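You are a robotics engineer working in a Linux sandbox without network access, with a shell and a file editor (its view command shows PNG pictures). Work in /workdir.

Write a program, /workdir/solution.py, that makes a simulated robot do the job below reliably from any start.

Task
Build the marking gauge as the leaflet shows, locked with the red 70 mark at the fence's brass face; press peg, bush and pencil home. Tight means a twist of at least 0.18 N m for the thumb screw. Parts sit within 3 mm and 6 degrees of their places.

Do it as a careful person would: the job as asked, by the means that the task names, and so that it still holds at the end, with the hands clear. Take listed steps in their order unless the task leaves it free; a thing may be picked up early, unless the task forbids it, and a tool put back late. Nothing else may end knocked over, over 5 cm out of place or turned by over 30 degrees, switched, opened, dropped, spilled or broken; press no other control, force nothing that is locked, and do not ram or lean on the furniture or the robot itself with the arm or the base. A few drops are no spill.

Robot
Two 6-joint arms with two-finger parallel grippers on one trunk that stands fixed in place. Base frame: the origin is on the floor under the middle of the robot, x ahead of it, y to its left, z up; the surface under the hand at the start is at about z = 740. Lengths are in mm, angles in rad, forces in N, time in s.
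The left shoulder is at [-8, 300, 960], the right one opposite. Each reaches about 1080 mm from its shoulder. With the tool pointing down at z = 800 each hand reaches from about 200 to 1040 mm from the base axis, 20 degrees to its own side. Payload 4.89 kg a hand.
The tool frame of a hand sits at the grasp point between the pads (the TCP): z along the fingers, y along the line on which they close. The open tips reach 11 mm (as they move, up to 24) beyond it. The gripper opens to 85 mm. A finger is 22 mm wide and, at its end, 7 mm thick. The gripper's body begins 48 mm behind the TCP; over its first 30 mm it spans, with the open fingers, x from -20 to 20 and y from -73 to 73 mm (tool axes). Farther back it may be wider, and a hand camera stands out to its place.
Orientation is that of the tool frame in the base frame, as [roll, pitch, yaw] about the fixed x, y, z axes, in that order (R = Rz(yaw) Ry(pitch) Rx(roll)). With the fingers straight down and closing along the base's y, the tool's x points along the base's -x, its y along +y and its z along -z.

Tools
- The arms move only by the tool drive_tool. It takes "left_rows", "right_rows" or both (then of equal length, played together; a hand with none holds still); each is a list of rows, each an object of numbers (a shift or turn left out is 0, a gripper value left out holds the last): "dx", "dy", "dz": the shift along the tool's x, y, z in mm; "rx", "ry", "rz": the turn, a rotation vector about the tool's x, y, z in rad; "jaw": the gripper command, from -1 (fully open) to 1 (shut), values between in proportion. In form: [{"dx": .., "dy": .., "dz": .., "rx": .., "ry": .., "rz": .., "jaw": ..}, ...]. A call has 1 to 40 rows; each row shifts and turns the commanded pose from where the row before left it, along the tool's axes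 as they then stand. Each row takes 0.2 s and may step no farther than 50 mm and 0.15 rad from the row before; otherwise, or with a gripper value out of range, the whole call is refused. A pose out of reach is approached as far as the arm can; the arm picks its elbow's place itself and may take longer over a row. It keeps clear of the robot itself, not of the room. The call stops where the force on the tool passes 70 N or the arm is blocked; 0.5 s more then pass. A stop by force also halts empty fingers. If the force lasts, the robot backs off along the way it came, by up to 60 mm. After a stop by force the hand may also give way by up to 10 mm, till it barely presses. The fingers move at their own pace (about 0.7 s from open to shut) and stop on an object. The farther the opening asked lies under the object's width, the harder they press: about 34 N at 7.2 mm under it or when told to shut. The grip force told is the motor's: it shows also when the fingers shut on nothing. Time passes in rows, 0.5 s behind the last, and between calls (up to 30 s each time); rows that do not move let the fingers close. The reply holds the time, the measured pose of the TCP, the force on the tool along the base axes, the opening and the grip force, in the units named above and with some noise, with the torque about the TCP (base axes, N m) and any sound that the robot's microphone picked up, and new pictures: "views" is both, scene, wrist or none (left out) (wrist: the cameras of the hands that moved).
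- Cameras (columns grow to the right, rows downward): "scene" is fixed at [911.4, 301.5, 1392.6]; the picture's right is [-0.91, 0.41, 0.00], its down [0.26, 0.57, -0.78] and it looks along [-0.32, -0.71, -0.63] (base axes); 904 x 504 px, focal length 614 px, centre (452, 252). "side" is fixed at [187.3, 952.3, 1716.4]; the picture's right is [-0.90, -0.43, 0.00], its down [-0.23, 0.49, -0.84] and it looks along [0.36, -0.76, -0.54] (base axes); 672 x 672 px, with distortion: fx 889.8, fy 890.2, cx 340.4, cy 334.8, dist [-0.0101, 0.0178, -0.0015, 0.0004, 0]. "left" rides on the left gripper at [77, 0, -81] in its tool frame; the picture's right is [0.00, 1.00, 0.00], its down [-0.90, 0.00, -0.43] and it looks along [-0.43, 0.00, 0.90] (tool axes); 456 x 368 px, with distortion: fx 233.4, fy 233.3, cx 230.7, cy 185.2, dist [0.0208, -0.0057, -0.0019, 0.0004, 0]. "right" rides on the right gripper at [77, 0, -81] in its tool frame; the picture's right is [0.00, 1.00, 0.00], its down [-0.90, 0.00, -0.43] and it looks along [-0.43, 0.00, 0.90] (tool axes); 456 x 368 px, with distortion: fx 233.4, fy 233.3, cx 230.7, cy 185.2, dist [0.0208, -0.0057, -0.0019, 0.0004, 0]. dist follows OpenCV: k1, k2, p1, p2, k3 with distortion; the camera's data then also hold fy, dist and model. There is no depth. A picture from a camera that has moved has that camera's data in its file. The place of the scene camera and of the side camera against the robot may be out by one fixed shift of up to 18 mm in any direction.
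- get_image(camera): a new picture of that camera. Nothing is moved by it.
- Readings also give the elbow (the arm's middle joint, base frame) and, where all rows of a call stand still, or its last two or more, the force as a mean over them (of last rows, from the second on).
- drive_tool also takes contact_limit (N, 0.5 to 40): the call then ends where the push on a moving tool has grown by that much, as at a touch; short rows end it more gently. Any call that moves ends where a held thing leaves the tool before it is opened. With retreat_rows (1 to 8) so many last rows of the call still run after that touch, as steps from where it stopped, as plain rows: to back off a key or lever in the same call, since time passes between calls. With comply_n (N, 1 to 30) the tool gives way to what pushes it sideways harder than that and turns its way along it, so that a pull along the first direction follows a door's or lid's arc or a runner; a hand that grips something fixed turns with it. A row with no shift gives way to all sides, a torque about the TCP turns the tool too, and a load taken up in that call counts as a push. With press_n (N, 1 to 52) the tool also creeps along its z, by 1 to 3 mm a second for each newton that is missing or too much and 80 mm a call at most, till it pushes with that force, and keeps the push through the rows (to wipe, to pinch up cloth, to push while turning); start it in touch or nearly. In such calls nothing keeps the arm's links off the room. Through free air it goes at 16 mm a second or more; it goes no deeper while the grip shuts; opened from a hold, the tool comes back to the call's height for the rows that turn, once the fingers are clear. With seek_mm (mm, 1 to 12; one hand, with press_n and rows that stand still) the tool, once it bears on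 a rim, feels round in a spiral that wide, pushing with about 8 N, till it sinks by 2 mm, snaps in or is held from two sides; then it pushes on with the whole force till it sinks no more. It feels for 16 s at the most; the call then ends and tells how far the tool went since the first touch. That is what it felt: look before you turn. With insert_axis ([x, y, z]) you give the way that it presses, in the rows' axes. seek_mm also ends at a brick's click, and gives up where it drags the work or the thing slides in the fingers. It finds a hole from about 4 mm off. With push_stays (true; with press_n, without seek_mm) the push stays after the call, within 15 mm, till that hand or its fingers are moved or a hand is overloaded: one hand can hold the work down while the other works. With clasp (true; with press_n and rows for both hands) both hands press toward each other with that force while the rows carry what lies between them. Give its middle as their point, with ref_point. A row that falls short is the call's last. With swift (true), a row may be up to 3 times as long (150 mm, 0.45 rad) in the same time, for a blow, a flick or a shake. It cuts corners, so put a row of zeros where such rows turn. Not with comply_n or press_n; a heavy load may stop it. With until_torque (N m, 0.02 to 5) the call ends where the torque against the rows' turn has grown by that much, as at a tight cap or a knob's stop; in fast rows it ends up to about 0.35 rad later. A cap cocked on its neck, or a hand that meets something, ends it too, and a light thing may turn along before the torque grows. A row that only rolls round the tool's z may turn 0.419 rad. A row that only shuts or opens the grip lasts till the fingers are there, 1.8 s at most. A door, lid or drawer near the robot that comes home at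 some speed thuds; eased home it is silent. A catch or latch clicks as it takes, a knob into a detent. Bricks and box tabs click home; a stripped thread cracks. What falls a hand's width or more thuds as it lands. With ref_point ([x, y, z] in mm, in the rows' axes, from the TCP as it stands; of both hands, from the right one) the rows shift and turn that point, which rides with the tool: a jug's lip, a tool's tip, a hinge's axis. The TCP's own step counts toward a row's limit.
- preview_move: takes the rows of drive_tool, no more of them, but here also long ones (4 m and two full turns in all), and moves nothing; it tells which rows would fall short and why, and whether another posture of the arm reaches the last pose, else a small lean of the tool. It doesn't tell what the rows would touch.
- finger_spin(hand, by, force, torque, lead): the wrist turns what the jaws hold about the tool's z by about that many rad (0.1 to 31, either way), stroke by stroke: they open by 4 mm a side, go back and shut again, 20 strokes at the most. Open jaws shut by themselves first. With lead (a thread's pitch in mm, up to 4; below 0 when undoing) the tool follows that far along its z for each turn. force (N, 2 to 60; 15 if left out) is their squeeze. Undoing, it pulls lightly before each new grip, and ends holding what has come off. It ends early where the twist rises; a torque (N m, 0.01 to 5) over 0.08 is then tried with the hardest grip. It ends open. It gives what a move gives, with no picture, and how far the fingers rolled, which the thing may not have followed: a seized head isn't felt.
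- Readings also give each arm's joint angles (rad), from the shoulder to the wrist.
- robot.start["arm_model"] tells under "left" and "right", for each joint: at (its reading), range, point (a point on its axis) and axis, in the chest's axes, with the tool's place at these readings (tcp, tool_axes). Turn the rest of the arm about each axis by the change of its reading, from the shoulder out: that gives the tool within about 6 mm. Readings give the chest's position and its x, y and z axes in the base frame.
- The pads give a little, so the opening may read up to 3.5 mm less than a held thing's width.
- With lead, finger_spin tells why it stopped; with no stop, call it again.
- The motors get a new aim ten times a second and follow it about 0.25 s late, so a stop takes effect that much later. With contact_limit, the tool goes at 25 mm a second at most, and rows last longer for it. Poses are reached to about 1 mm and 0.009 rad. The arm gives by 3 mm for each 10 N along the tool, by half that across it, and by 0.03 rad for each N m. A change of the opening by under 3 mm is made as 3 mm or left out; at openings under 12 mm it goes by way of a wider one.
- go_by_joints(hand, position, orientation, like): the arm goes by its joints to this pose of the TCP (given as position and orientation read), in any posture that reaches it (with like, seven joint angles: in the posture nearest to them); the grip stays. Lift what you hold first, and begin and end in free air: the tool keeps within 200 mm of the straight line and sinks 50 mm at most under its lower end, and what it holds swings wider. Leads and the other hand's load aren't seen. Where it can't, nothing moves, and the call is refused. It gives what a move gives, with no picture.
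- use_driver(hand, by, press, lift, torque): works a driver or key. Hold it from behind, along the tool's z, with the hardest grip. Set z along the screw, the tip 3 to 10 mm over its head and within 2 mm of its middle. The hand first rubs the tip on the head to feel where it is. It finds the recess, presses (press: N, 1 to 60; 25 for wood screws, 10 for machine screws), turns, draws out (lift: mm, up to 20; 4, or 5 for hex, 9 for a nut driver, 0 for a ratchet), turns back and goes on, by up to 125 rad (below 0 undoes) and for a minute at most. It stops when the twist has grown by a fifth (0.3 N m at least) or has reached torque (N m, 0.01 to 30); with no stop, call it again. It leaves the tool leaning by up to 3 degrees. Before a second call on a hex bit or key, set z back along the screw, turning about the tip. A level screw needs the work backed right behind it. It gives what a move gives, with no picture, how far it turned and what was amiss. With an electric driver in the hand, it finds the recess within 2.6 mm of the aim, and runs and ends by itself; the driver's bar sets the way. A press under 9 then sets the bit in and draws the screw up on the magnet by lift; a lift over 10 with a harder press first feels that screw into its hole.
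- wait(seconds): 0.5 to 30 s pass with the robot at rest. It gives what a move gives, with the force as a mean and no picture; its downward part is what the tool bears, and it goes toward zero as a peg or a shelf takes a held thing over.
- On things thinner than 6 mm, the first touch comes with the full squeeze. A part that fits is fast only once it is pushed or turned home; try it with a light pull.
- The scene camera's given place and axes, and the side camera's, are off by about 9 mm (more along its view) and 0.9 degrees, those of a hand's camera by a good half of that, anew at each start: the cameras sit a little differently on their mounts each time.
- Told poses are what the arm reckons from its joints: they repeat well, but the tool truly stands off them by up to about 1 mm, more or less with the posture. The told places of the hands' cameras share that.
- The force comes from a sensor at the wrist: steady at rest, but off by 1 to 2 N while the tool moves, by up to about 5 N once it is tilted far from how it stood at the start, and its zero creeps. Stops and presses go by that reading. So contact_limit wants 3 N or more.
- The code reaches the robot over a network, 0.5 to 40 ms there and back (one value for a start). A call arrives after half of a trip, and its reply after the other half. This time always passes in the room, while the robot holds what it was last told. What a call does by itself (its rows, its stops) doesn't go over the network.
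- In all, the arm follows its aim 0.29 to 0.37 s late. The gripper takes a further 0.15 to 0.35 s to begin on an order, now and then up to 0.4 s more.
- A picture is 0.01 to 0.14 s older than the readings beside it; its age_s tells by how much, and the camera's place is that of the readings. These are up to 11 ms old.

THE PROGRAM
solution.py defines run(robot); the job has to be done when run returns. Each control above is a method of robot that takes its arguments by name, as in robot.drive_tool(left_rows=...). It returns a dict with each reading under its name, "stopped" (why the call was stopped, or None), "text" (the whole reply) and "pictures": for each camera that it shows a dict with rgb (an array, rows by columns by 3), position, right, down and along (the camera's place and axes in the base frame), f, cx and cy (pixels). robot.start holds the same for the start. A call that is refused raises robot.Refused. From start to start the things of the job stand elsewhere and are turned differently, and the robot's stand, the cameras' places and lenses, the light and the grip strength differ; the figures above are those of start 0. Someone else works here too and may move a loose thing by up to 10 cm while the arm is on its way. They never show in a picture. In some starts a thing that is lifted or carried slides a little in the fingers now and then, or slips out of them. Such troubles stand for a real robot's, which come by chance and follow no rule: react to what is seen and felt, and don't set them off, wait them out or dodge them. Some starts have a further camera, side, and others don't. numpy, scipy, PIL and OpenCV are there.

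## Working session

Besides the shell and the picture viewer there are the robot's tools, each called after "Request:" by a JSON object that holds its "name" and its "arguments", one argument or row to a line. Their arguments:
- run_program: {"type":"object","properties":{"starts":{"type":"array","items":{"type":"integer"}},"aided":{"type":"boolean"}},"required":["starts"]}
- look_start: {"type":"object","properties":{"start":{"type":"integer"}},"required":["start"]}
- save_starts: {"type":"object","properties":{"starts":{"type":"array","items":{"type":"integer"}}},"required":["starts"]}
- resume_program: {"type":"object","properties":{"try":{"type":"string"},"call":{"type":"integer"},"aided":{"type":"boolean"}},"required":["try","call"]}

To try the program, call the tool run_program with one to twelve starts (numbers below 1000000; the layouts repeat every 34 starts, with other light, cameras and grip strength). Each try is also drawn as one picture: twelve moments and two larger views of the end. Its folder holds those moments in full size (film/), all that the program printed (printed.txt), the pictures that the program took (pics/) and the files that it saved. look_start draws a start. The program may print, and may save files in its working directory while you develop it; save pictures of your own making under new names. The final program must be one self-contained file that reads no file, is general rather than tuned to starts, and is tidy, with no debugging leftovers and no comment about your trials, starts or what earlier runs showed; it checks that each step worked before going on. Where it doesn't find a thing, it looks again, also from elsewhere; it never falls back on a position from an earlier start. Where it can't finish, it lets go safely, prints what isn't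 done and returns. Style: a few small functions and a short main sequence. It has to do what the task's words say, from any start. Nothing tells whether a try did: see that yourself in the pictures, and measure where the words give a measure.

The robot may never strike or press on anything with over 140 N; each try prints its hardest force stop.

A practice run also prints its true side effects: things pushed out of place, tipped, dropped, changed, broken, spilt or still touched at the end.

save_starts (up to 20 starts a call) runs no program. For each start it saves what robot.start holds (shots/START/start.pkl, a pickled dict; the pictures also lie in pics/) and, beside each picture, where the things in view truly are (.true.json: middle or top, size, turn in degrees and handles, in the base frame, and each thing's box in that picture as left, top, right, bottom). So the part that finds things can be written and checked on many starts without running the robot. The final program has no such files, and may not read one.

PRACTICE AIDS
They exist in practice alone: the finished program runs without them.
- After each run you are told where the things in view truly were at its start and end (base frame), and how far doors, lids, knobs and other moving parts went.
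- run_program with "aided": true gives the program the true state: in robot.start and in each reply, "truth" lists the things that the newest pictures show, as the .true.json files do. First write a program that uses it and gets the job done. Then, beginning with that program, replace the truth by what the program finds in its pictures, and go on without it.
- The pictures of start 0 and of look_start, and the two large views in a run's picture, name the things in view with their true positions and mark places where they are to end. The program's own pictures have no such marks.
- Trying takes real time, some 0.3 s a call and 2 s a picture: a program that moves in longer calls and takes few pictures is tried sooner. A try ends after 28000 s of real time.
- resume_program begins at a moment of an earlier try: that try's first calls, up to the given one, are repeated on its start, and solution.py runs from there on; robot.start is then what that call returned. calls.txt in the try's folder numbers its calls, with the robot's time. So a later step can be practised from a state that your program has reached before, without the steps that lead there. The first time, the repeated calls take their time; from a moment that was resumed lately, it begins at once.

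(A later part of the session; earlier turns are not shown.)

```bash
cd /workdir && cat src/e_handling.py src/f_job.py
```

```text
# ---------------------------------------------------------------- taking and putting

OPEN = 14    # how much wider than a part the fingers open
HOVER = 60   # how far a hand stays back to look


def back(tool, by=HOVER):
    return tool @ frame(-Z * by)


def closings(shape, pose, axis):
    """The lines along which the fingers can close on a part; without an axis, the radial ones."""
    if axis is None and abs(pose[2, 2]) > .9:
        return rod(1, [0]) @ pose[:3, :3].T
    if axis is None:
        return np.outer((1, -1), unit(np.cross(Z, pose[:3, 2])))
    slants = (0, .15, -.15, .3, -.3) if shape.round else (0,)
    return [unit(pose[:3, :3] @ axis + Z * slant) * sign for sign in (1, -1) for slant in slants]


def grasps(shape, pose, grips):
    """Ways to hold a part: a cost, the tool's pose and the width."""
    shifts = [*itertools.product([0], (0, 3, 5, 7, 9)), *itertools.product((6, -6), (5, 7.5)), (8, 10), (-8, 10)]
    for rank, (point, axis, width) in enumerate(grips):
        ways = [(pitch ** 2 / 150 + abs(across) + short,
                 frame(turn=Y * pitch * DEG) @ frame((across, 0, 13 - tip(width) - short)))
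                for pitch in np.arange(-60, 61, 7.5) for across, short in shifts]
        for closing in closings(shape, pose, axis):
            along = unit(closing * closing[2] - Z)
            upright = frame(carry(pose, point), np.array([np.cross(closing, along), closing, along]).T)
            for cost, way in ways if abs(closing[2]) < .4 else ():
                tool = upright @ way
                yield cost + rank * 12 + 40 * abs(closing[2]) + 25 * max(-tool[2, 0], 0), tool, width


def graspable(bench, name, tool, width):
    """Whether the right hand can come in to this pose, close on the part and lift it."""
    arm, wide = bench.right, min(width + OPEN, 85)
    return (all(bench.room(arm, shifted(tool, Z * up), width, {}, (name,)) > 0 for up in (0, 25, 50))
            and all(bench.room(arm, back(tool, by), wide, {}) > by / 15 for by in (0, 15, 35, HOVER)))


def puttable(bench, name, goal, tool, width):
    """Whether the right hand can bring the part down to the goal, let go of it and leave."""
    wide = min(width + OPEN, 85)
    stages = [(tool, width, 0), (tool, wide, 0), (shifted(tool, Z * 45), width, 6),
              (back(tool, 25), wide, 0), (back(tool), wide, 4)]
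    return all(bench.room(bench.right, pose, gap, {}, (name,)) > spare for pose, gap, spare in stages)


def best_goal(bench, name, goals, hold, width, spin=0):
    """The goal to which the part is best brought with this hold."""
    ends = np.array(goals) @ hold
    fitting = np.flatnonzero((ends[:, 2, 2] < -.45) & (np.abs(ends[:, 2, 1]) < .4))
    for i in sorted(fitting, key=lambda i: abs(bench.right.spin(ends[i]) - spin / 3) + i / 100)[:30]:
        if puttable(bench, name, goals[i], ends[i], width):
            return goals[i]


def choose(bench, name, goals, grips=None):
    """The best hold (the tool's pose in the part's frame) with which the part gets to a goal, its
    width and that goal."""
    pose, options = bench.parts[name], []
    for cost, tool, width in grasps(SHAPES[name], pose, grips or SHAPES[name].grips) if goals else ():
        ends = np.array(goals) @ inv(pose) @ tool
        lean = np.arccos(np.clip(-ends[:, 2, 2].min(), -1, 1)) / DEG
        if lean < 63:
            misses = sum(tool[:3, 2] @ along > .97 for along in bench.tried)
            options.append((cost + lean ** 2 / 150 + misses // 2 * 40, tool, width))
    for _, tool, width in sorted(options, key=lambda option: option[0]):
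        hold = inv(pose) @ tool
        if graspable(bench, name, tool, width):
            goal = best_goal(bench, name, goals, hold, width, bench.right.spin(tool))
            if goal is not None:
                return hold, width, goal


def all_round(pose):
    """A round part's pose at any turn about its own axis."""
    return [pose @ frame(turn=Z * turn * 15 * DEG) for turn in range(24)]


def vacant(bench, name, pose, margin):
    skin = carry(pose, SHAPES[name].skin)
    return bench.space(np.c_[skin, [margin] * len(skin)], (name, 'bench')) > 0


def free_places(bench, name, suits=lambda: True, lean=None):
    """Resting poses in the open, of which suits() holds when the part is there."""
    x, now, found = bench.parts['holder'][0, 3], bench.parts[name], []
    stance = frame(turn=Y * lean) if lean else stances(name)[0]
    for dx, y, yaw in box((-160, -110, -200), (-300, -250, -350, -200, -400), (135, 225, 90, 270, 45, 315)):
        pose = bench.parts[name] = resting(name, frame((x + dx, y, 0), Z * yaw * DEG) @ stance, bench.top)
        if len(found) < 8 and vacant(bench, name, pose, 40) and suits():
            found.append(pose)
    bench.parts[name] = now
    return [turn for pose in found for turn in (all_round(pose) if SHAPES[name].round else [pose])]


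def spot(bench, arm, name, reach=0):
    """Looks at a part from where the hand is, and tells whether it is about where it was thought to be,
    or within reach of that along its x axis."""
    shape, covers, old, view = SHAPES[name], bench.covers(name), bench.pose(name), arm.look()
    poses = [fit(shape, old @ frame(X * x), [view], NEARBY, reaches=(8, 6, 4, 3, 2, 2), covers=covers)
             for x in range(-reach, reach + 1, 8)]
    pose = max(poses, key=lambda pose: likeness(shape, pose, [view], covers))
    score, moved = likeness(shape, pose, [view], covers), (pose - old)[:3, 3]
    note('spot', arm.side, name, desc(name, pose), round(float(score), 2), 'moved', moved); truth(name)
    if score < max(.5 - .05 * len(bench.tried), .3) or np.linalg.norm(moved) > 8 + reach:
        return False
    if name in bench.mounted:
        bench.parts['beam'] = shifted(bench.parts['beam'], moved)
    else:
        bench.parts[name] = pose
    if not bench.mounted and rightness(name, pose, [view]) < -.1:
        bench.parts[name] = pose @ HALF_TURN
        raise Trouble(f'the {name} stands the other way round')
    return True


def lose(bench, name, how):
    bench.mounted.pop(name, None)
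    bench.lost.add(name)
    return Trouble(f'the {name} is not {how}')


def close_on(arm, tool, width, rough=False):
    """Comes in along the tool's axis and grips; tells whether the fingers found that width."""
    arm.move(back(tool, 25))
    arm.settle(back(tool, 25))
    if not arm.feel(tool, 8, 5):
        arm.settle(tool)
        arm.grip(0)
        note('gripped', arm.side, arm.gap, 'of', width, arm.force)
        if abs(arm.gap + 1 - width) < 4 or rough and arm.gap > 3:
            return True
        arm.grip(width + OPEN)
    arm.move(back(arm.aim))


def take(bench, arm, name, hold, width, rough=False):
    note('take', name, 'hold', hold[:3, 3], 'width', width, 'along', (bench.parts[name] @ hold)[:3, 2] * 10)
    bench.tried.append((bench.parts[name] @ hold)[:3, 2])
    arm.grip(width + OPEN)
    bench.go(arm, back(bench.parts[name] @ hold))
    if not spot(bench, arm, name):
        raise lose(bench, name, 'where it was')
    tool = bench.parts[name] @ hold
    if not close_on(arm, tool, width, rough):
        raise lose(bench, name, 'in the fingers')
    bench.tried.clear()
    off = inv(tool) @ arm.pose   # the fingers centre and square the part; the rest of this stays
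    arm.load = {name: inv(hold @ frame(off[:3, 3] * (1, 0, 1), rotvec(off) * Y))}


def pick_up(bench, name, hold, width, goal, rough=False):
    take(bench, bench.right, name, hold, width, rough)
    bench.right.move(shifted(bench.right.aim, Z * (45 if name in ('peg', 'pencil') else 18)), step=15)
    return goal


def bring_out(bench, name, places):
    """Moves a part into the open. A small one that no true grip gets at is taken from any side, and
    turns in the fingers."""
    shape, pose = SHAPES[name], bench.parts[name]
    rough = [(shape.seed[1], closing @ pose[:3, :3], width) for width in (20, 36) for closing in rod(1, [0])[:12:2]]
    if chosen := choose(bench, name, places):
        put(bench, bench.right, pick_up(bench, name, *chosen))
    elif shape.round and (chosen := choose(bench, name, places, rough)):
        put(bench, bench.right, pick_up(bench, name, *chosen, rough=True))
        bench.recover(name)


def make_room(bench, name):
    """The left hand slides the gauge away from a part that may have rolled against it or under it."""
    gauge = bench.parts['beam']
    apart = (gauge - bench.parts.get(name, bench.parts['holder']))[0, 3]
    by = X * 50 * np.sign(apart)
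    if (name in bench.lost or abs(apart) < 120) and abs((shifted(gauge, by) - bench.workplace())[0, 3]) < 115:
        bench.left.move(shifted(bench.left.aim, by), step=8)
        bench.left.ease()
        bench.parts['beam'] = shifted(gauge, by)


def fetch(bench, name, goals, grips=None):
    """Picks a part up so that it can be brought to one of the goals, which is handed back."""
    def direct():
        return choose(bench, name, goals, grips)

    if name not in bench.lost:
        if not direct():
            bring_out(bench, name, free_places(bench, name, direct))
        if chosen := direct():
            return pick_up(bench, name, *chosen)
    if bench.mounted:
        make_room(bench, name)
    raise lose(bench, name, 'found where it can be gripped')


def let_go(bench, arm):
    bench.parts.update({name: arm.pose @ pose for name, pose in arm.load.items()})
    arm.load = {}
    arm.grip(arm.gap + OPEN)
    arm.move(back(arm.aim), step=20)


def put(bench, arm, goal):
    """Sets the held part down on the bench."""
    (name, held), = arm.load.items()
    tool = goal @ inv(held)
    bench.go(arm, shifted(tool, Z * 18))
    arm.feel(shifted(tool, Z * -6), 4, 2)
    let_go(bench, arm)
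    bench.parts[name] = goal


def tidy(bench):
    """After a mishap: empties the hands, and looks for what is lost."""
    for arm in (bench.left, bench.right):
        for name, held in arm.load.items():
            pose = bench.pose(name)
            if arm.gap < 3:
                let_go(bench, arm)
            elif SHAPES[name].round:
                arm.move(shifted(arm.aim, Z * 40), step=15)
                goal = best_goal(bench, name, free_places(bench, name, lean=60 * DEG), inv(held), arm.gap)
                if goal is None:
                    raise Trouble(f'no place for the {name} is free')
                put(bench, arm, goal)
            else:
                arm.feel(shifted(arm.aim, (resting(name, pose, bench.top - 6) - pose)[:3, 3]), 4, 2)
                let_go(bench, arm)
            bench.parts[name] = resting(name, bench.parts[name], bench.top)
            bench.lost.add(name)
    if bench.lost and not bench.mounted:
        bench.park(bench.left)
    for name in sorted(bench.lost):
        bench.recover(name)


# ---------------------------------------------------------------- the job

FENCE_HOLD = down((0, 0, 9.5))                     # the right hand from above, its camera behind
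BEAM_HOLD = down((94.5, 0, 14.5), 0, -52.5 * DEG)  # the left hand at an end, its camera along the scale
STROKE = (-2.9, .7)                                # the right wrist's turns that clear the left hand
PITCH, TIGHT = 1.25, .27                           # the screw's thread (mm) and twist (N m)
# Above its seat: where a part's tip meets its hole, and where the part is let go of. Then its grips.
ENTRIES = {'screw': (19.3, 7, [((0, 0, 8), None, 26)]), 'peg': (16, 5, SHAPES['peg'].grips[:1]),
           'bush': (18, 7, [((0, 0, 11), None, 21)]), 'pencil': (41, 13, SHAPES['pencil'].grips)}


def lay_out(bench):
    """Stands the fence at the workplace, and lays the beam before it."""
    work = bench.workplace()
    goals = {'fence': work, 'beam': work @ frame((140, 0, BEAM_TOP - FENCE_TOP))}
    if bench.lost & set(goals):
        raise Trouble('the fence or the beam is not found')
    near_edge = {name: carry(pose, SHAPES[name].points).min(0) - work[:3, 3] for name, pose in bench.parts.items()}
    for name in {'screw', 'bush'} - bench.lost:
        if near_edge[name][0] < 70 or near_edge[name][2] + FENCE_TOP > 8:
            bring_out(bench, name, free_places(bench, name))
    for name in ('fence', 'beam') if near_edge['fence'][0] < 70 else ('beam', 'fence'):
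        corners = SHAPES[name].points
        if np.abs(carry(bench.parts[name], corners) - carry(goals[name], corners)).max() > 8:
            if not vacant(bench, name, goals[name], 6):
                bring_out(bench, name, free_places(bench, name))
                raise Trouble(f'the place for the {name} was taken')
            put(bench, bench.right, fetch(bench, name, [goals[name]]))


def read_mark(bench):
    return mark_error(bench.left.look(), bench.left.pose @ inv(BEAM_HOLD))


def set_mark(bench):
    """While the right hand holds the fence, slides the beam so that the mark just shows at the face."""
    left, off = bench.left, read_mark(bench)
    if abs(off) > .8:
        left.move(shifted(left.aim, (left.pose @ inv(BEAM_HOLD))[:3, 0] * off * .8), step=3)


def probe(arm, tool, way, depth, across, offsets):
    """From a pose of the tool 8 mm before a hole, pushes the held part straight in by this depth.
    Where it meets the rim, it draws back and tries beside. Hands back the pose that it went in from."""
    (name, held), = arm.load.items()
    end = carry(held, X * -100 if name == 'beam' else np.zeros(3))
    other = arm.other.pose
    for offset in sorted(offsets, key=np.linalg.norm):
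        start = shifted(tool, across * offset[0] + np.cross(way, across) * offset[1])
        arm.move(start, step=10)
        arm.settle(start, end)
        blocked = arm.feel(shifted(start, way * (8 + depth)), 9, 2)
        if blocked and name in ('peg', 'bush'):   # close fits, in a gauge that no longer gives
            note('peck failed', offset, (arm.pose - start)[:3, 3] @ way - 8)
            arm.seek(way)
        if not blocked or (arm.pose - start)[:3, 3] @ way > 8 + depth - 1:
            return start
        note('peck failed', offset, (arm.pose - start)[:3, 3] @ way - 8); truth(name, 'fence', 'beam')
        arm.move(start, step=10)
        arm.other.settle(other, within=1)
    arm.move(shifted(tool, way * -15))
    raise Trouble(f'the {name} does not go into its hole')


def pass_beam(bench):
    """The right hand holds the fence, and the left hand pushes the beam through it."""
    def before(distance):
        return slot @ frame(X * (100 + FACE + distance)) @ inv(left.load['beam'])

    left, right = bench.left, bench.right
    lay_out(bench)
    take(bench, right, 'fence', FENCE_HOLD, 65)
    take(bench, left, 'beam', BEAM_HOLD, 22)
    slot = shifted(bench.pose('fence'), Z * (left.top - right.top))
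    left.move(before(25), before(8), step=10)
    view, beam = left.look(), bench.pose('beam')
    seen = fit(SHAPES['fence'], slot, [view], (2, 2, .02, .02, .02, .1), covers=[(SHAPES['beam'], beam)])
    seen_beam = fit(SHAPES['beam'], beam, [view], (1, 1, .02, .02, .02, 1), reaches=(4, 3, 2, 2))
    note('slot', slot[:3, 3], 'seen', seen[:3, 3], 'end', carry(beam, X * -100), 'seen', carry(seen_beam, X * -100)); truth('fence', 'beam')
    slot = shifted(slot, (seen - slot)[:3, 3] - carry(seen_beam - beam, X * -100))
    start = probe(left, before(8), -slot[:3, 0], 9, Z, itertools.product((0, 1.6, -1.6, 3.2, -3.2), (0, 1.7, -1.7)))
    if left.feel(shifted(start, slot[:3, 0] * -(8 + 100 + MARK)), 20, 5):
        left.move(shifted(start, slot[:3, 0] * 15), step=10)
        raise Trouble('the beam sticks in the fence')
    set_mark(bench)
    note('inserted', left.force, right.force); truth('fence', 'beam')
    let_go(bench, right)
    bench.parts['beam'] = bench.parts['fence'] @ inv(frame(SEATS['fence']))
    left.load, bench.mounted = {}, {'fence': 0}
    left.ease()


def insert(bench, name):
    """Sets a round part into its hole in the gauge and lets go of it."""
    arm, (mouth, stop, grips) = bench.right, ENTRIES[name]
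    goal = fetch(bench, name, all_round(bench.seat(name, stop)), grips)
    tool = shifted(goal, Z * (mouth + 8 - stop)) @ inv(arm.load[name])
    bench.go(arm, shifted(tool, Z * 12))
    arm.move(tool, step=10); bench.left.look(); arm.look(); note('over hole', desc(name, bench.pose(name)), 'beam', desc('beam', bench.pose('beam'))); truth(name, 'beam', 'fence')
    offsets = itertools.product((0, 1.9, -1.9, 3.8, -3.8), (0, 2, -2))
    probe(arm, tool, -Z, mouth - stop, unit(np.cross(Z, tool[:3, 1])), offsets)
    let_go(bench, arm)
    bench.mounted[name] = LOOSE.get(name, 0)


def over(bench, name, height, spin=-1.2):
    """The upright tool with its fingertips this high over the top of a mounted part."""
    tool = down(carry(bench.pose(name), Z * (SHAPES[name].points[:, 2].max() + height + tip(15))))
    return tool @ frame(turn=Z * (spin - bench.right.spin(tool)))


def grip_head(bench, name, spin=-1.2):
    arm, width = bench.right, SHAPES[name].grips[0][2]
    arm.grip(width + OPEN)
    bench.go(arm, back(over(bench, name, -10, spin), 45))
    seen = spot(bench, arm, name)
    if not close_on(arm, over(bench, name, -10, spin), width):
        raise Trouble(f'the {name} is not in the fingers') if seen else lose(bench, name, 'in its hole')


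def run_down(bench):
    """Turns the screw with a light grip till it bears on the beam. The turning draws the fence to
    the hand's axis, so the mark is set anew at each stroke."""
    arm, stroke = bench.right, STROKE[1] - STROKE[0]
    for _ in range(12):
        arm.grip(22)
        set_mark(bench)
        arm.move(shifted(arm.aim, Z * -PITCH * stroke / (2 * np.pi)))
        seated = arm.twist(stroke, until_torque=.1)
        arm.grip(34)
        arm.twist((np.mean(STROKE) if seated else STROKE[0]) - arm.spin(arm.aim))
        if seated:
            return


def slacken(arm):
    """Undoes the screw till the beam slides freely."""
    for end in (STROKE[1], STROKE[1], STROKE[0]):
        turn = STROKE[0] - arm.spin(arm.aim)
        arm.grip(0)
        arm.twist(turn)
        arm.grip(34)
        arm.move(shifted(arm.aim, Z * -PITCH * turn / (2 * np.pi)))
        arm.twist(end - STROKE[0])


def tighten(arm):
    """Turns the screw with the hardest grip till it is tight, and tells the twist that it took."""
    arm.grip(0)
    arm.drive([{}] * 4)
    zero = arm.torque[2]
    arm.twist(STROKE[1] + .3 - arm.spin(arm.aim), .05, until_torque=.12)
    for _ in range(10):
        arm.drive([{}] * 4)
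        note('twist', arm.torque[2] - zero, arm.spin(arm.pose) * 10)
        if arm.torque[2] - zero > TIGHT:
            break
        arm.twist(.05)
    return arm.torque[2] - zero


def lock(bench):
    """Screws the thumb screw in, and tightens it with the mark at the brass face."""
    left, arm = bench.left, bench.right
    bench.go(arm, down(bench.seat('screw', 95)[:3, 3]))
    spot(bench, arm, 'fence', 48)
    if 'screw' not in bench.mounted:
        insert(bench, 'screw')
    grip_head(bench, 'screw', STROKE[0])
    bench.mounted['screw'] = 0
    try:
        strayed = (BEAM_HOLD @ inv(left.pose) @ bench.parts['beam'])[0, 3]
        if abs(strayed) > 5:
            left.move(shifted(left.aim, bench.parts['beam'][:3, 0] * strayed), step=5)
        for _ in range(3):
            run_down(bench)
            twist, off = tighten(arm), read_mark(bench)
            note('locked', twist * 100, 'off', off); truth('fence', 'beam', 'screw')
            if twist < .22:
                raise lose(bench, 'screw', 'tight')
            if abs(off) < 1.4:
                return
            slacken(arm)
        raise Trouble('the mark does not stay at the brass face')
    finally:
        let_go(bench, arm)


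def is_fast(bench, name):
    """Tries a part with a light pull."""
    arm = bench.right
    grip_head(bench, name)
    start = arm.aim
    held = arm.feel(shifted(start, Z * 8), 5, 1)
    if not held:
        arm.feel(start, 8, 1)
    let_go(bench, arm)
    return held


def press_in(bench, name):
    """Puts a part into its hole and presses it with the shut fingers till it snaps home."""
    left, arm = bench.left, bench.right
    if name not in bench.mounted:
        bench.go(arm, down(bench.seat(name, 95)[:3, 3]))
        spot(bench, arm, 'beam')
        insert(bench, name)
    arm.grip(0)
    bench.go(arm, over(bench, name, 25))
    arm.settle(over(bench, name, 25))
    arm.snapped, level = False, left.pose
    touched = arm.feel(over(bench, name, -6), 4, 2)
    height = (arm.pose - over(bench, name, 0))[2, 3]
    note('touch', height)
    for force in (30, 36, 42) if touched and height < 10 else ():
        arm.drive([{}] * 12, press_n=force)
        if arm.snapped:
            break
    truth(name, 'beam')
    arm.follow(arm.line(arm.aim, shifted(arm.aim, Z * 60), 12))
    arm.aim = arm.pose
    left.settle(level)
    left.ease()
    if not touched:
        raise lose(bench, name, 'in its hole')
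    if height >= 10:
        bench.parts[name] = bench.seat(name, bench.mounted.pop(name) + height)
        raise Trouble(f'the {name} is cocked in its hole')
    if not arm.snapped and not is_fast(bench, name):
        raise Trouble(f'the {name} is not pressed home')


def turn_gauge(bench):
    """Turns the gauge by its screw, in the tightening sense, so that the left hand gets the peg's end."""
    def clear():
        return np.linalg.norm((bench.parts['bush'] - bench.parts['beam'])[:2, 3]) > 125

    left, right = bench.left, bench.right
    if 'bush' not in bench.lost and not clear():
        bring_out(bench, 'bush', free_places(bench, 'bush', clear))
    grip_head(bench, 'screw', STROKE[0] + .2)
    if bench.parts['beam'][1, 0] > 0:
        let_go(bench, left)
        right.twist(np.pi, .2)
        bench.parts['beam'] = bench.parts['beam'] @ HALF_TURN
    try:
        left.grip(22 + OPEN)
        spot(bench, left, 'beam')
        beam = shifted(bench.parts['beam'], Z * (left.top - right.top))
        if not close_on(left, beam @ HALF_TURN @ BEAM_HOLD, 22):
            raise Trouble('the left hand did not get hold of the gauge')
    finally:
        let_go(bench, right)


STEPS = [('finding the parts', Bench.explore), ('beam through the fence', pass_beam),
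         ('thumb screw tight at the mark', lock), ('peg', lambda bench: press_in(bench, 'peg')),
         ('turning the gauge', turn_gauge), ('bush', lambda bench: press_in(bench, 'bush')),
         ('pencil', lambda bench: press_in(bench, 'pencil'))]


def attempt(bench, *actions, times=14):
    """Does the actions, and after a mishap all of them anew; tells whether they got done."""
    for _ in range(times):
        try:
            for action in actions:
                action(bench)
            return True
        except (Trouble, bench.robot.Refused) as trouble:
            note('TROUBLE', trouble)
            print(f'Mishap: {trouble}.')


def leave(bench, arm):
    """Lets go and takes the hand away."""
    let_go(bench, arm)
    arm.move(shifted(arm.aim, Z * 60))


def run(robot):
    bench = Bench(robot)
    for number, (_, step) in enumerate(STEPS):
        note('STEP', _)
        if not attempt(bench, tidy, step):
            print('Not done:', '; '.join(words for words, _ in STEPS[number:]))
            attempt(bench, tidy, times=1)
            break
        save_state(bench, f'step{number}')
    for arm in (bench.right, bench.left):
        attempt(bench, functools.partial(leave, arm=arm), times=2)
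```

```bash
cd /workdir && ls runs/038_start135 && cat runs/038_start135/printed.txt && grep -n -i "stop" runs/038_start135/calls.txt | head -20; head -30 runs/038_start135/calls.txt | cut -c1-200
```

```text
calls.txt
film
film.png
pics
printed.txt
solution.py
Mishap: the right arm did not get through: stopped in row 6 (right hand): the force on the tool passed its limit at 77 N (the readings are from after the stop); the commanded pose is now the measured one.
1 2.8 s drive_tool
2 5.1 s drive_tool
3 8.0 s drive_tool
4 8.0 s get_image
5 12.8 s drive_tool
6 12.8 s get_image
7 14.2 s drive_tool
8 14.2 s get_image
9 17.1 s drive_tool
10 17.1 s get_image
11 18.9 s drive_tool
12 18.9 s get_image
13 20.9 s drive_tool
14 20.9 s get_image
15 23.8 s drive_tool
16 23.8 s get_image
17 26.8 s drive_tool
18 26.8 s get_image
19 32.0 s drive_tool
20 32.0 s get_image
21 35.9 s drive_tool
22 36.0 s get_image
23 37.7 s drive_tool
24 37.7 s get_image
25 39.5 s drive_tool
26 39.5 s get_image
27 41.3 s drive_tool
28 41.3 s get_image
29 43.0 s drive_tool
30 43.1 s get_image
```

```bash
cd /workdir && for s in 133 131 117 108; do echo == $s; cat runs/038_start$s/printed.txt; done; cat dev/p.py; cat dev/build.sh; cat dev/final.py
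```

```text
== 133
Mishap: the edge of the free bench is not seen.
Mishap: the pencil has slipped out of the fingers.
Mishap: the pencil is not in its hole.
Mishap: the pencil is not in its hole.
Mishap: the pencil has slipped out of the fingers.
== 131
Mishap: the beam is not where it was.
Mishap: the fence or the beam is not found.
Mishap: the fence is not where it was.
== 117
Mishap: the beam has slipped out of the fingers.
Mishap: the beam sticks in the fence.
== 108
Mishap: the fence is not where it was.
Mishap: the screw has slipped out of the fingers.
Mishap: the screw has slipped out of the fingers.
Mishap: the screw has slipped out of the fingers.
Mishap: the peg has slipped out of the fingers.
Mishap: the peg is not in the fingers.
Mishap: the peg is not in the fingers.
Mishap: the peg is not in the fingers.
Mishap: the peg is not in the fingers.
Mishap: the peg is not in the fingers.
Mishap: the peg is not in the fingers.
Mishap: the peg is not in the fingers.
Mishap: the peg is not in the fingers.
Mishap: the peg is not in the fingers.
Mishap: the peg is not in the fingers.
Mishap: the peg is not in the fingers.
Mishap: the peg is not in the fingers.
Mishap: the peg is not in the fingers.
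Not done: peg; turning the gauge; bush; pencil
# p.py run i j k ... : program's own pictures by index
import sys,glob
from PIL import Image,ImageDraw
fs=sorted(f for f in glob.glob(f'/workdir/runs/{sys.argv[1]}/pics/*.png') if 'scene' not in f and 'side' not in f)
a=sys.argv[2:]; sc=2 if 'big' in a else 1
ims=[]
for i in (int(x) for x in a if x!='big'):
    f=fs[i] if i<0 else [f for f in fs if int(f.split('/')[-1].split('_')[0])==i][0]
    im=Image.open(f).convert('RGB').resize((456*sc,368*sc),Image.BICUBIC); ImageDraw.Draw(im).text((4,4),f.split('/')[-1],fill=(255,0,0)); ims.append(im)
n=2 if sc==2 else 4; S=Image.new('RGB',(min(n,len(ims))*460*sc,-(-len(ims)//n)*370*sc))
for k,im in enumerate(ims): S.paste(im,(k%n*460*sc,k//n*370*sc))
S.save('/tmp/a.png')
#!/bin/bash
# usage: build.sh [extra main file]   (with hooks)
cd /workdir; cat src/*.py $1 dev/hooks.py > solution.py; python3 -c "import ast;ast.parse(open('solution.py').read())"
import glob,re,ast
out=[]
for l in ''.join(open(f).read() for f in sorted(glob.glob('/workdir/src/*.py'))).split('\n'):
    s=l.strip()
    if s.startswith(('note(','truth(','save_state(')) or "note('over hole'" in s: continue
    out.append(l)
t='\n'.join(out); ast.parse(t)
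assert not re.search(r'\b(note|truth|desc|save_state)\(',t)
open('/workdir/solution.py','w').write(t)
for i,l in enumerate(out):
    if len(l)>120: print(i+1,len(l),l.strip())
print(len(out),'lines')
```

View /workdir/runs/038_start135/film.png

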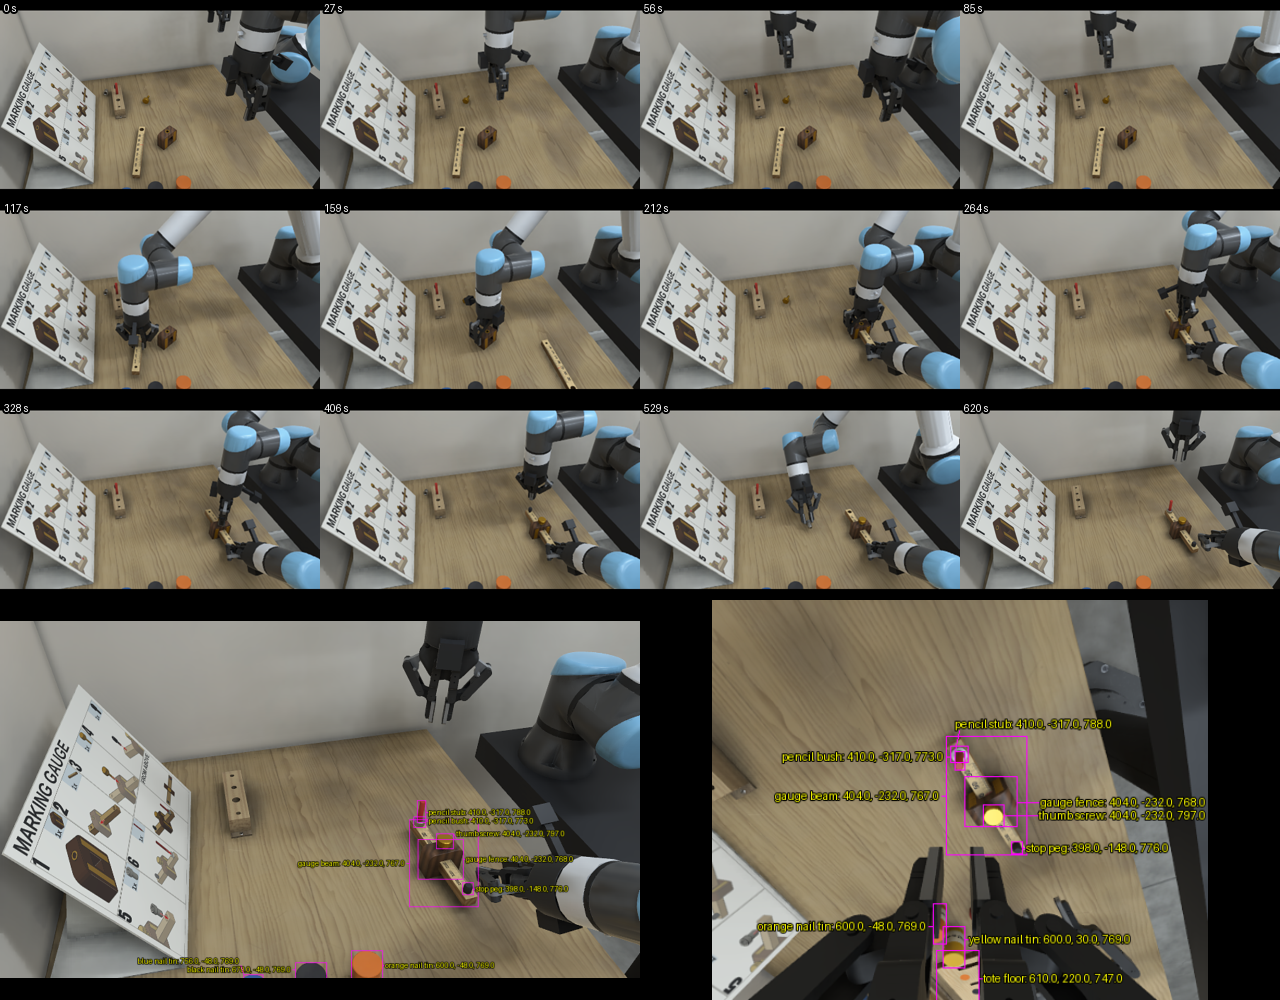

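```bash
cd /workdir && cat dev/hooks.py; cat dev/st.py; cat dev/res.py; cat dev/n.sh; cat dev/v.py; ls runs/038_start135/pics | tr '\n' ' '
```

```text
# ---- development hooks
import pickle as _pk, sys as _sys, time as _time, traceback as _tb
_LOG=dict(views=[],notes=[]); _out=None; _TRUTH={}
def note(*a):
    np.set_printoptions(precision=1,suppress=True,linewidth=200)
    print(f'[{_W.n} t{_W.clock:.0f}]',*a,file=_out); _out.flush()
def desc(name,T):
    if T is None: return 'None'
    s=SHAPES[name]; mid=(s.points.min(0)+s.points.max(0))/2 if name!='holder' else np.zeros(3)
    yaw=heading(-T[:3,2]) if s.round else heading(T[:3,0])
    return f'{np.round(carry(T,mid),1)} yaw {yaw/DEG:.1f} tilt {angle(T[:3,2],Z)/DEG:.1f}'
class _W:
    n=0; clock=0; last=None
    def __init__(s,r): s._r=r; s.start=r.start; s.Refused=r.Refused
    def __getattr__(s,k):
        def f(**kw):
            r=getattr(s._r,k)(**kw); _W.n+=1
            if 'clock' in r: _W.clock=r['clock']; _W.last=r
            if 'truth' in r: _TRUTH.update({t['name']:t for t in (r['truth']['things'] if isinstance(r['truth'],dict) else r['truth'])})
            known=('clock','left_','right_','chest','left joints','right joints','taken')
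            extra=[l for l in r['text'].split('\n') if l.strip() and not l.startswith(known)]
            opts={a:(np.round(b,2).tolist() if isinstance(b,list) else b) for a,b in kw.items() if not a.endswith('rows') and a!='camera'}
            if extra or (opts and k!='get_image'):
                h='left' if 'left_rows' in kw or kw.get('hand')=='left' else 'right'
                note('   ',k,h,opts,r.get(h+'_position'),'F',r.get(h+'_force'),'M',r.get(h+'_wrist_torque'),'gap',r.get(h+'_finger_gap'),' | '.join(extra).replace('the force on the tool changed by as much as was asked; the commanded pose now lies on the row\'s line, as far along as the tool got','TOUCH')[:900])
            return r
        return f
_look=Arm.look
def _looked(self):
    init=View.__init__
    def spy(v,picture,tcp,mount,wood=None,hands=()):
        _LOG['views'].append(dict(n=_W.n,side=self.side,picture=picture,tcp=tcp,mount=mount,wood=wood,hands=np.array(hands,np.float32),top=self.top,tool=self.pose,gap=self.gap,truth=dict(_TRUTH))); v.n=_W.n
        init(v,picture,tcp,mount,wood,hands)
    View.__init__=spy
    try: return _look(self)
    finally: View.__init__=init
Arm.look=_looked
_run=run
def run(robot):
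    global _out
    _out=open('notes.txt','w'); t=_time.time()
    try: _run(_W(robot))
    except Exception:
        note(_tb.format_exc()); print('CRASH',_tb.format_exc()[-300:])
    finally:
        note('real',_time.time()-t); _pk.dump(_LOG,open('log.pkl','wb'))
def save_state(bench,name):
    st=dict(parts=bench.parts,planes=bench.planes,clutter=bench.clutter,top=bench.top,extra={k:v for k,v in vars(bench).items() if k not in ('robot','left','right')},arms={a.side:{k:v for k,v in vars(a).items() if k not in ('robot','other')} for a in (bench.left,bench.right)})
    _pk.dump(st,open(name+'.state','wb')); note('STATE',name,'saved at call',_W.n)
def load_state(robot,path):
    st=_pk.load(open(path,'rb')); full=_pk.load(open('/workdir/shots/0/start.pkl','rb'))
    keep=robot.start; robot.start=full; bench=Bench(robot); robot.start=keep
    vars(bench).update(st['extra'])
    for a in (bench.left,bench.right): vars(a).update(st['arms'][a.side])
    return bench
def truth(*names):
    for n in names:
        t=_TRUTH.get(dict(fence='gauge fence',beam='gauge beam',screw='thumb screw',bush='pencil bush',peg='stop peg',pencil='pencil stub')[n])
        if t: note('   TRUE',n,t['centre'],t['yaw'],t['tilt'],{k:v for k,v in t.items() if k not in ('name','centre','yaw','tilt','size','box')})
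import sys,re,glob
for d in sorted(sum((glob.glob(f'runs/{a}*') for a in sys.argv[1:]),[])):
    try: L=open(d+'/notes.txt').read().split('\n')
    except Exception: continue
    out=[]
    for i,l in enumerate(L):
        if 'STEP' in l: out.append('|')
        elif '] slot' in l: out.append('beam')
        elif 'over hole' in l: out.append(L[i+1].split()[3] if 'TRUE' in L[i+1] else 'ins')
        elif '] DROP' in l: out.append('D')
        elif 'peck failed' in l: out.append('x%.0f'%float(l.split()[-1]))
        elif "'seek_mm'" in l: out.append('seek')
        elif 'TROUBLE' in l: out.append('['+l.split('TROUBLE ')[1][:40].replace('the ','')+']')
        elif '] locked' in l: out.append('T%.0f/%.1f'%(float(l.split()[3]),float(l.split()[5])))
        elif '] touch' in l: out.append('t%.0f'%float(l.split()[-1]))
        elif "{'press_n'" in l: out.append('P'+re.search(r"press_n': (\d+)",l).group(1)+('!' if 'snap' in l else ''))
        elif 'heard' in l: out.append('('+l.split('heard: ')[1][:12]+')')
    print(d[5:],' '.join(out))
import sys,re,glob,numpy as np
np.set_printoptions(precision=1,suppress=True)
num=lambda s:np.array([float(x) for x in re.findall(r'-?\d+\.?\d*',s)])
sc={}
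for d in sorted(sum((glob.glob(f'runs/{a}*') for a in sys.argv[1:]),[])):
    L=open(d+'/notes.txt').read().split('\n'); out=[]
    for i,l in enumerate(L):
        if 'over hole' in l and 'TRUE' in L[i+1]:
            b=num(l.split('over hole')[1]); t=num(L[i+1].split('TRUE')[1]); out.append(f'{L[i+1].split()[3][:3]}{(t[:3]-b[:3]).round().astype(int).tolist()}t{t[4]:.0f}'.replace(' ',''))
        if '] found' in l: sc.setdefault(l.split()[3],[]).append(num(l[l.rindex('['):]).max())
    print(d[5:],' '.join(out))
for k,v in sc.items(): print(k,np.sort(v)[:8].round(2).tolist(),len(v))
#!/bin/bash
# n.sh run from to : compact notes
awk -v a=${2:-0} -v b=${3:-99999} '{n=substr($1,2)+0; if ($0 !~ /^\[/ || (n>=a && n<=b)) print}' runs/$1/notes.txt | grep -v "until_torque': 0.1}.*gap [0-9.]* $" | grep -v "contact_limit': 8}.*gap [0-9.]* $" | grep -v "STATE\|  mark \|\] twist" | sed -e "s/ {'foot_top_z.*//; s/; the commanded pose is now the measured one//; s/drive_tool //; s/\.0\b//g; s/  */ /g; s/ M \[[^]]*\]//; s/'contact_limit'/cl/; s/ t[0-9]*\]/]/; s/\(\.[0-9][0-9]\)[0-9]*/\1/g" | cut -c1-${W:-200}
__name__='x'
exec(open('/workdir/dev/s1.py').read())
a=sys.argv[2:]
mask='mask' in a; sc=2 if 'big' in a else 1
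ns=[int(x) for x in a if x.lstrip('-').isdigit()]
if not ns: print([(e['n'],e['side'][0]) for e in pickle.load(open('runs/'+sys.argv[1]+'/log.pkl','rb'))['views']]); sys.exit()
ims=[]
for v in loadviews('runs/'+sys.argv[1],ns=ns):
    rgb=v.rgb.copy()
    if mask: rgb[v.free<.5,0]=160
    im=Image.fromarray(rgb).resize((456*sc,368*sc),Image.BICUBIC); ImageDraw.Draw(im).text((4,4),f"{v.e['n']} {v.e['side']}",fill=(255,0,0)); ims.append(im)
if ims: sheet(ims,min(len(ims)*460*sc,1840 if sc==2 else 1380))
000_left.json 000_left.png 000_right.json 000_right.png 000_scene.json 000_scene.png 000_side.json 000_side.png 005_right.json 005_right.png 008_right.json 008_right.png 010_right.json 010_right.png 012_right.json 012_right.png 015_right.json 015_right.png 017_right.json 017_right.png 019_right.json 019_right.png 022_right.json 022_right.png 025_right.json 025_right.png 027_right.json 027_right.png 030_right.json 030_right.png 032_right.json 032_right.png 034_right.json 034_right.png 037_right.json 037_right.png 039_right.json 039_right.png 041_right.json 041_right.png 044_right.json 044_right.png 046_right.json 046_right.png 051_left.json 051_left.png 054_left.json 054_left.png 056_left.json 056_left.png 058_left.json 058_left.png 061_left.json 061_left.png 063_left.json 063_left.png 066_left.json 066_left.png 068_left.json 068_left.png 074_right.json 074_right.png 098_right.json 098_right.png 119_right.json 119_right.png 128_left.json 128_left.png 142_left.json 142_left.png 149_left.json 149_left.png 155_right.json 155_right.png 159_right.json 159_right.png 178_right.json 178_right.png 188_left.json 188_left.png 194_left.json 194_left.png 201_left.json 201_left.png 207_left.json 207_left.png 214_left.json 214_left.png 221_left.json 221_left.png 227_left.json 227_left.png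 234_left.json 234_left.png 240_left.json 240_left.png 259_left.json 259_left.png 263_right.json 263_right.png 266_right.json 266_right.png 297_right.json 297_right.png 314_left.json 314_left.png 327_right.json 327_right.png 330_right.json 330_right.png 352_right.json 352_right.png 354_right.json 354_right.png 356_right.json 356_right.png 358_right.json 358_right.png 360_right.json 360_right.png 363_right.json 363_right.png 389_right.json 389_right.png 392_right.json 392_right.png 
```

```bash
cd /workdir && cp solution.py old/solution_v5.py && bash dev/build.sh && wc -l solution.py
```

```text
1439 solution.py
```

Request:
{"name": "run_program", "arguments": {
  "starts": [135,133,131,117],
  "aided": true
}}

```text
start 135: the program ran to its end; ended at 689 s after 420 calls; force stops 0; side effects: none; picture: runs/039_start135/film.png
truly, at the start (base frame, mm): gauge fence middle [594.0, -239.0, 768.0], turned 123.0 degrees; gauge beam middle [693.0, -222.0, 749.0], turned -106.0 degrees; thumb screw middle [617.0, -478.0, 753.0], turned -123.0 degrees; stop peg middle [735.0, -553.0, 775.0], turned -90.0 degrees; pencil bush middle [779.0, -571.0, 750.0], turned -101.0 degrees; pencil stub middle [734.0, -510.0, 786.0], turned -90.0 degrees; orange nail tin middle [600.0, -48.0, 769.0], turned -113.0 degrees; handle knob middle [530.0, -10.0, 751.0], turned -90.0 degrees; yellow nail tin middle [600.0, 30.0, 769.0], turned -130.0 degrees; black nail tin middle [678.0, -48.0, 769.0], turned -79.0 degrees; white nail tin middle [678.0, 30.0, 769.0], turned -96.0 degrees; blue nail tin middle [756.0, -48.0, 769.0], turned -45.0 degrees; red nail tin middle [756.0, 30.0, 769.0], turned -62.0 degrees; tote floor middle [610.0, 220.0, 747.0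], turned -90.0 degrees
truly, at the end (base frame, mm): gauge fence middle [405.0, -230.0, 768.0], turned -91.0 degrees; gauge beam middle [405.0, -231.0, 767.0], turned -91.0 degrees; thumb screw middle [405.0, -230.0, 797.0], turned -135.0 degrees; stop peg middle [406.0, -146.0, 776.0], turned 14.0 degrees; pencil bush middle [404.0, -316.0, 773.0], turned 104.0 degrees; pencil stub middle [404.0, -316.0, 788.0], turned -66.0 degrees; handle knob middle [530.0, -10.0, 751.0], turned -90.0 degrees; orange nail tin middle [600.0, -48.0, 769.0], turned -113.0 degrees; yellow nail tin middle [600.0, 30.0, 769.0], turned -130.0 degrees; black nail tin middle [678.0, -48.0, 769.0], turned -79.0 degrees; white nail tin middle [678.0, 30.0, 769.0], turned -96.0 degrees; blue nail tin middle [756.0, -48.0, 769.0], turned -45.0 degrees; red nail tin middle [756.0, 30.0, 769.0], turned -62.0 degrees; tote floor middle [610.0, 220.0, 747.0], turned -90.0 degrees; long divider middle [735.0, 190.0, 764.0], turned -90.0 degrees
Mishap: the bush has slipped out of the fingers.
Mishap: the bush is not in the fingers.
Mishap: the bush is not in the fingers.

start 133: the program ran to its end; ended at 702 s after 502 calls; force stops 0; side effects: none; picture: runs/039_start133/film.png
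truly, at the start (base frame, mm): gauge fence middle [539.0, -399.0, 768.0], turned 81.0 degrees; gauge beam middle [755.0, -257.0, 749.0], turned 95.0 degrees; thumb screw middle [756.0, -392.0, 753.0], turned -15.0 degrees; stop peg middle [785.0, -553.0, 775.0], turned -90.0 degrees; pencil bush middle [581.0, -332.0, 750.0], turned -160.0 degrees; pencil stub middle [784.0, -510.0, 786.0], turned -90.0 degrees; handle knob middle [580.0, -10.0, 751.0], turned -90.0 degrees; orange nail tin middle [650.0, -48.0, 769.0], turned -113.0 degrees; yellow nail tin middle [650.0, 30.0, 769.0], turned -130.0 degrees; black nail tin middle [728.0, -48.0, 769.0], turned -79.0 degrees; white nail tin middle [728.0, 30.0, 769.0], turned -96.0 degrees; blue nail tin middle [806.0, -48.0, 769.0], turned -45.0 degrees; red nail tin middle [806.0, 30.0, 769.0], turned -62.0 degrees
truly, at the end (base frame, mm): gauge fence middle [450.0, -237.0, 768.0], turned -89.0 degrees; gauge beam middle [450.0, -238.0, 767.0], turned -89.0 degrees; thumb screw middle [450.0, -237.0, 797.0], turned -31.0 degrees; stop peg middle [449.0, -153.0, 776.0], turned 12.0 degrees; pencil bush middle [452.0, -323.0, 773.0], turned 117.0 degrees; pencil stub middle [452.0, -323.0, 788.0], turned -70.0 degrees; handle knob middle [580.0, -10.0, 751.0], turned -90.0 degrees; orange nail tin middle [650.0, -48.0, 769.0], turned -113.0 degrees; yellow nail tin middle [650.0, 30.0, 769.0], turned -130.0 degrees; black nail tin middle [728.0, -48.0, 769.0], turned -79.0 degrees; white nail tin middle [728.0, 30.0, 769.0], turned -96.0 degrees; blue nail tin middle [806.0, -48.0, 769.0], turned -45.0 degrees; red nail tin middle [806.0, 30.0, 769.0], turned -62.0 degrees; tote floor middle [660.0, 220.0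, 747.0], turned -90.0 degrees
Mishap: the edge of the free bench is not seen.
Mishap: the fence is not where it was.
Mishap: the fence or the beam is not found.
Mishap: the bush has slipped out of the fingers.
Mishap: the bush has slipped out of the fingers.

start 131: the program ran to its end; ended at 639 s after 422 calls; force stops 0; side effects: none; picture: runs/039_start131/film.png
truly, at the start (base frame, mm): gauge fence middle [557.0, -174.0, 768.0], turned -73.0 degrees; gauge beam middle [555.0, -439.0, 749.0], turned -16.0 degrees; thumb screw middle [746.0, -642.0, 753.0], turned -146.0 degrees; stop peg middle [735.0, -553.0, 775.0], turned -90.0 degrees; pencil bush middle [818.0, -562.0, 750.0], turned -94.0 degrees; pencil stub middle [734.0, -510.0, 786.0], turned -90.0 degrees; orange nail tin middle [600.0, -48.0, 769.0], turned -113.0 degrees; handle knob middle [530.0, -10.0, 751.0], turned -90.0 degrees; yellow nail tin middle [600.0, 30.0, 769.0], turned -130.0 degrees; black nail tin middle [678.0, -48.0, 769.0], turned -79.0 degrees; white nail tin middle [678.0, 30.0, 769.0], turned -96.0 degrees; blue nail tin middle [756.0, -48.0, 769.0], turned -45.0 degrees; red nail tin middle [756.0, 30.0, 769.0], turned -62.0 degrees
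truly, at the end (base frame, mm): gauge fence middle [401.0, -231.0, 768.0], turned -90.0 degrees; gauge beam middle [401.0, -231.0, 767.0], turned -90.0 degrees; thumb screw middle [401.0, -231.0, 797.0], turned -71.0 degrees; stop peg middle [401.0, -146.0, 776.0], turned 60.0 degrees; pencil bush middle [401.0, -316.0, 773.0], turned -98.0 degrees; pencil stub middle [401.0, -316.0, 788.0], turned 7.0 degrees; handle knob middle [530.0, -10.0, 751.0], turned -90.0 degrees; orange nail tin middle [600.0, -48.0, 769.0], turned -113.0 degrees; yellow nail tin middle [600.0, 30.0, 769.0], turned -130.0 degrees; black nail tin middle [678.0, -48.0, 769.0], turned -79.0 degrees; white nail tin middle [678.0, 30.0, 769.0], turned -96.0 degrees; blue nail tin middle [756.0, -48.0, 769.0], turned -45.0 degrees; red nail tin middle [756.0, 30.0, 769.0], turned -62.0 degrees; tote floor middle [610.0, 220.0, 747.0], turned -90.0 degrees
Mishap: the beam has slipped out of the fingers.
Mishap: the beam is not in the fingers.

start 117: the program ran to its end; ended at 572 s after 378 calls; force stops 0; side effects: none; picture: runs/039_start117/film.png
truly, at the start (base frame, mm): gauge fence middle [601.0, -299.0, 768.0], turned 125.0 degrees; gauge beam middle [790.0, -71.0, 749.0], turned 29.0 degrees; thumb screw middle [745.0, -172.0, 753.0], turned -45.0 degrees; stop peg middle [835.0, -453.0, 775.0], turned -90.0 degrees; pencil bush middle [807.0, -291.0, 749.0], turned 114.0 degrees; pencil stub middle [834.0, -410.0, 786.0], turned -90.0 degrees; handle knob middle [630.0, 90.0, 751.0], turned -90.0 degrees; orange nail tin middle [700.0, 52.0, 769.0], turned -113.0 degrees; yellow nail tin middle [700.0, 130.0, 769.0], turned -130.0 degrees
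truly, at the end (base frame, mm): gauge fence middle [502.0, -231.0, 768.0], turned -90.0 degrees; gauge beam middle [502.0, -231.0, 767.0], turned -91.0 degrees; thumb screw middle [502.0, -231.0, 797.0], turned 141.0 degrees; stop peg middle [503.0, -146.0, 776.0], turned 32.0 degrees; pencil bush middle [501.0, -316.0, 773.0], turned -166.0 degrees; pencil stub middle [501.0, -316.0, 788.0], turned 180.0 degrees; handle knob middle [630.0, 90.0, 751.0], turned -90.0 degrees; orange nail tin middle [700.0, 52.0, 769.0], turned -113.0 degrees; yellow nail tin middle [700.0, 130.0, 769.0], turned -130.0 degrees; black nail tin middle [778.0, 52.0, 769.0], turned -79.0 degrees; white nail tin middle [778.0, 130.0, 769.0], turned -96.0 degrees; blue nail tin middle [856.0, 52.0, 769.0], turned -45.0 degrees; red nail tin middle [856.0, 130.0, 769.0], turned -62.0 degrees
```

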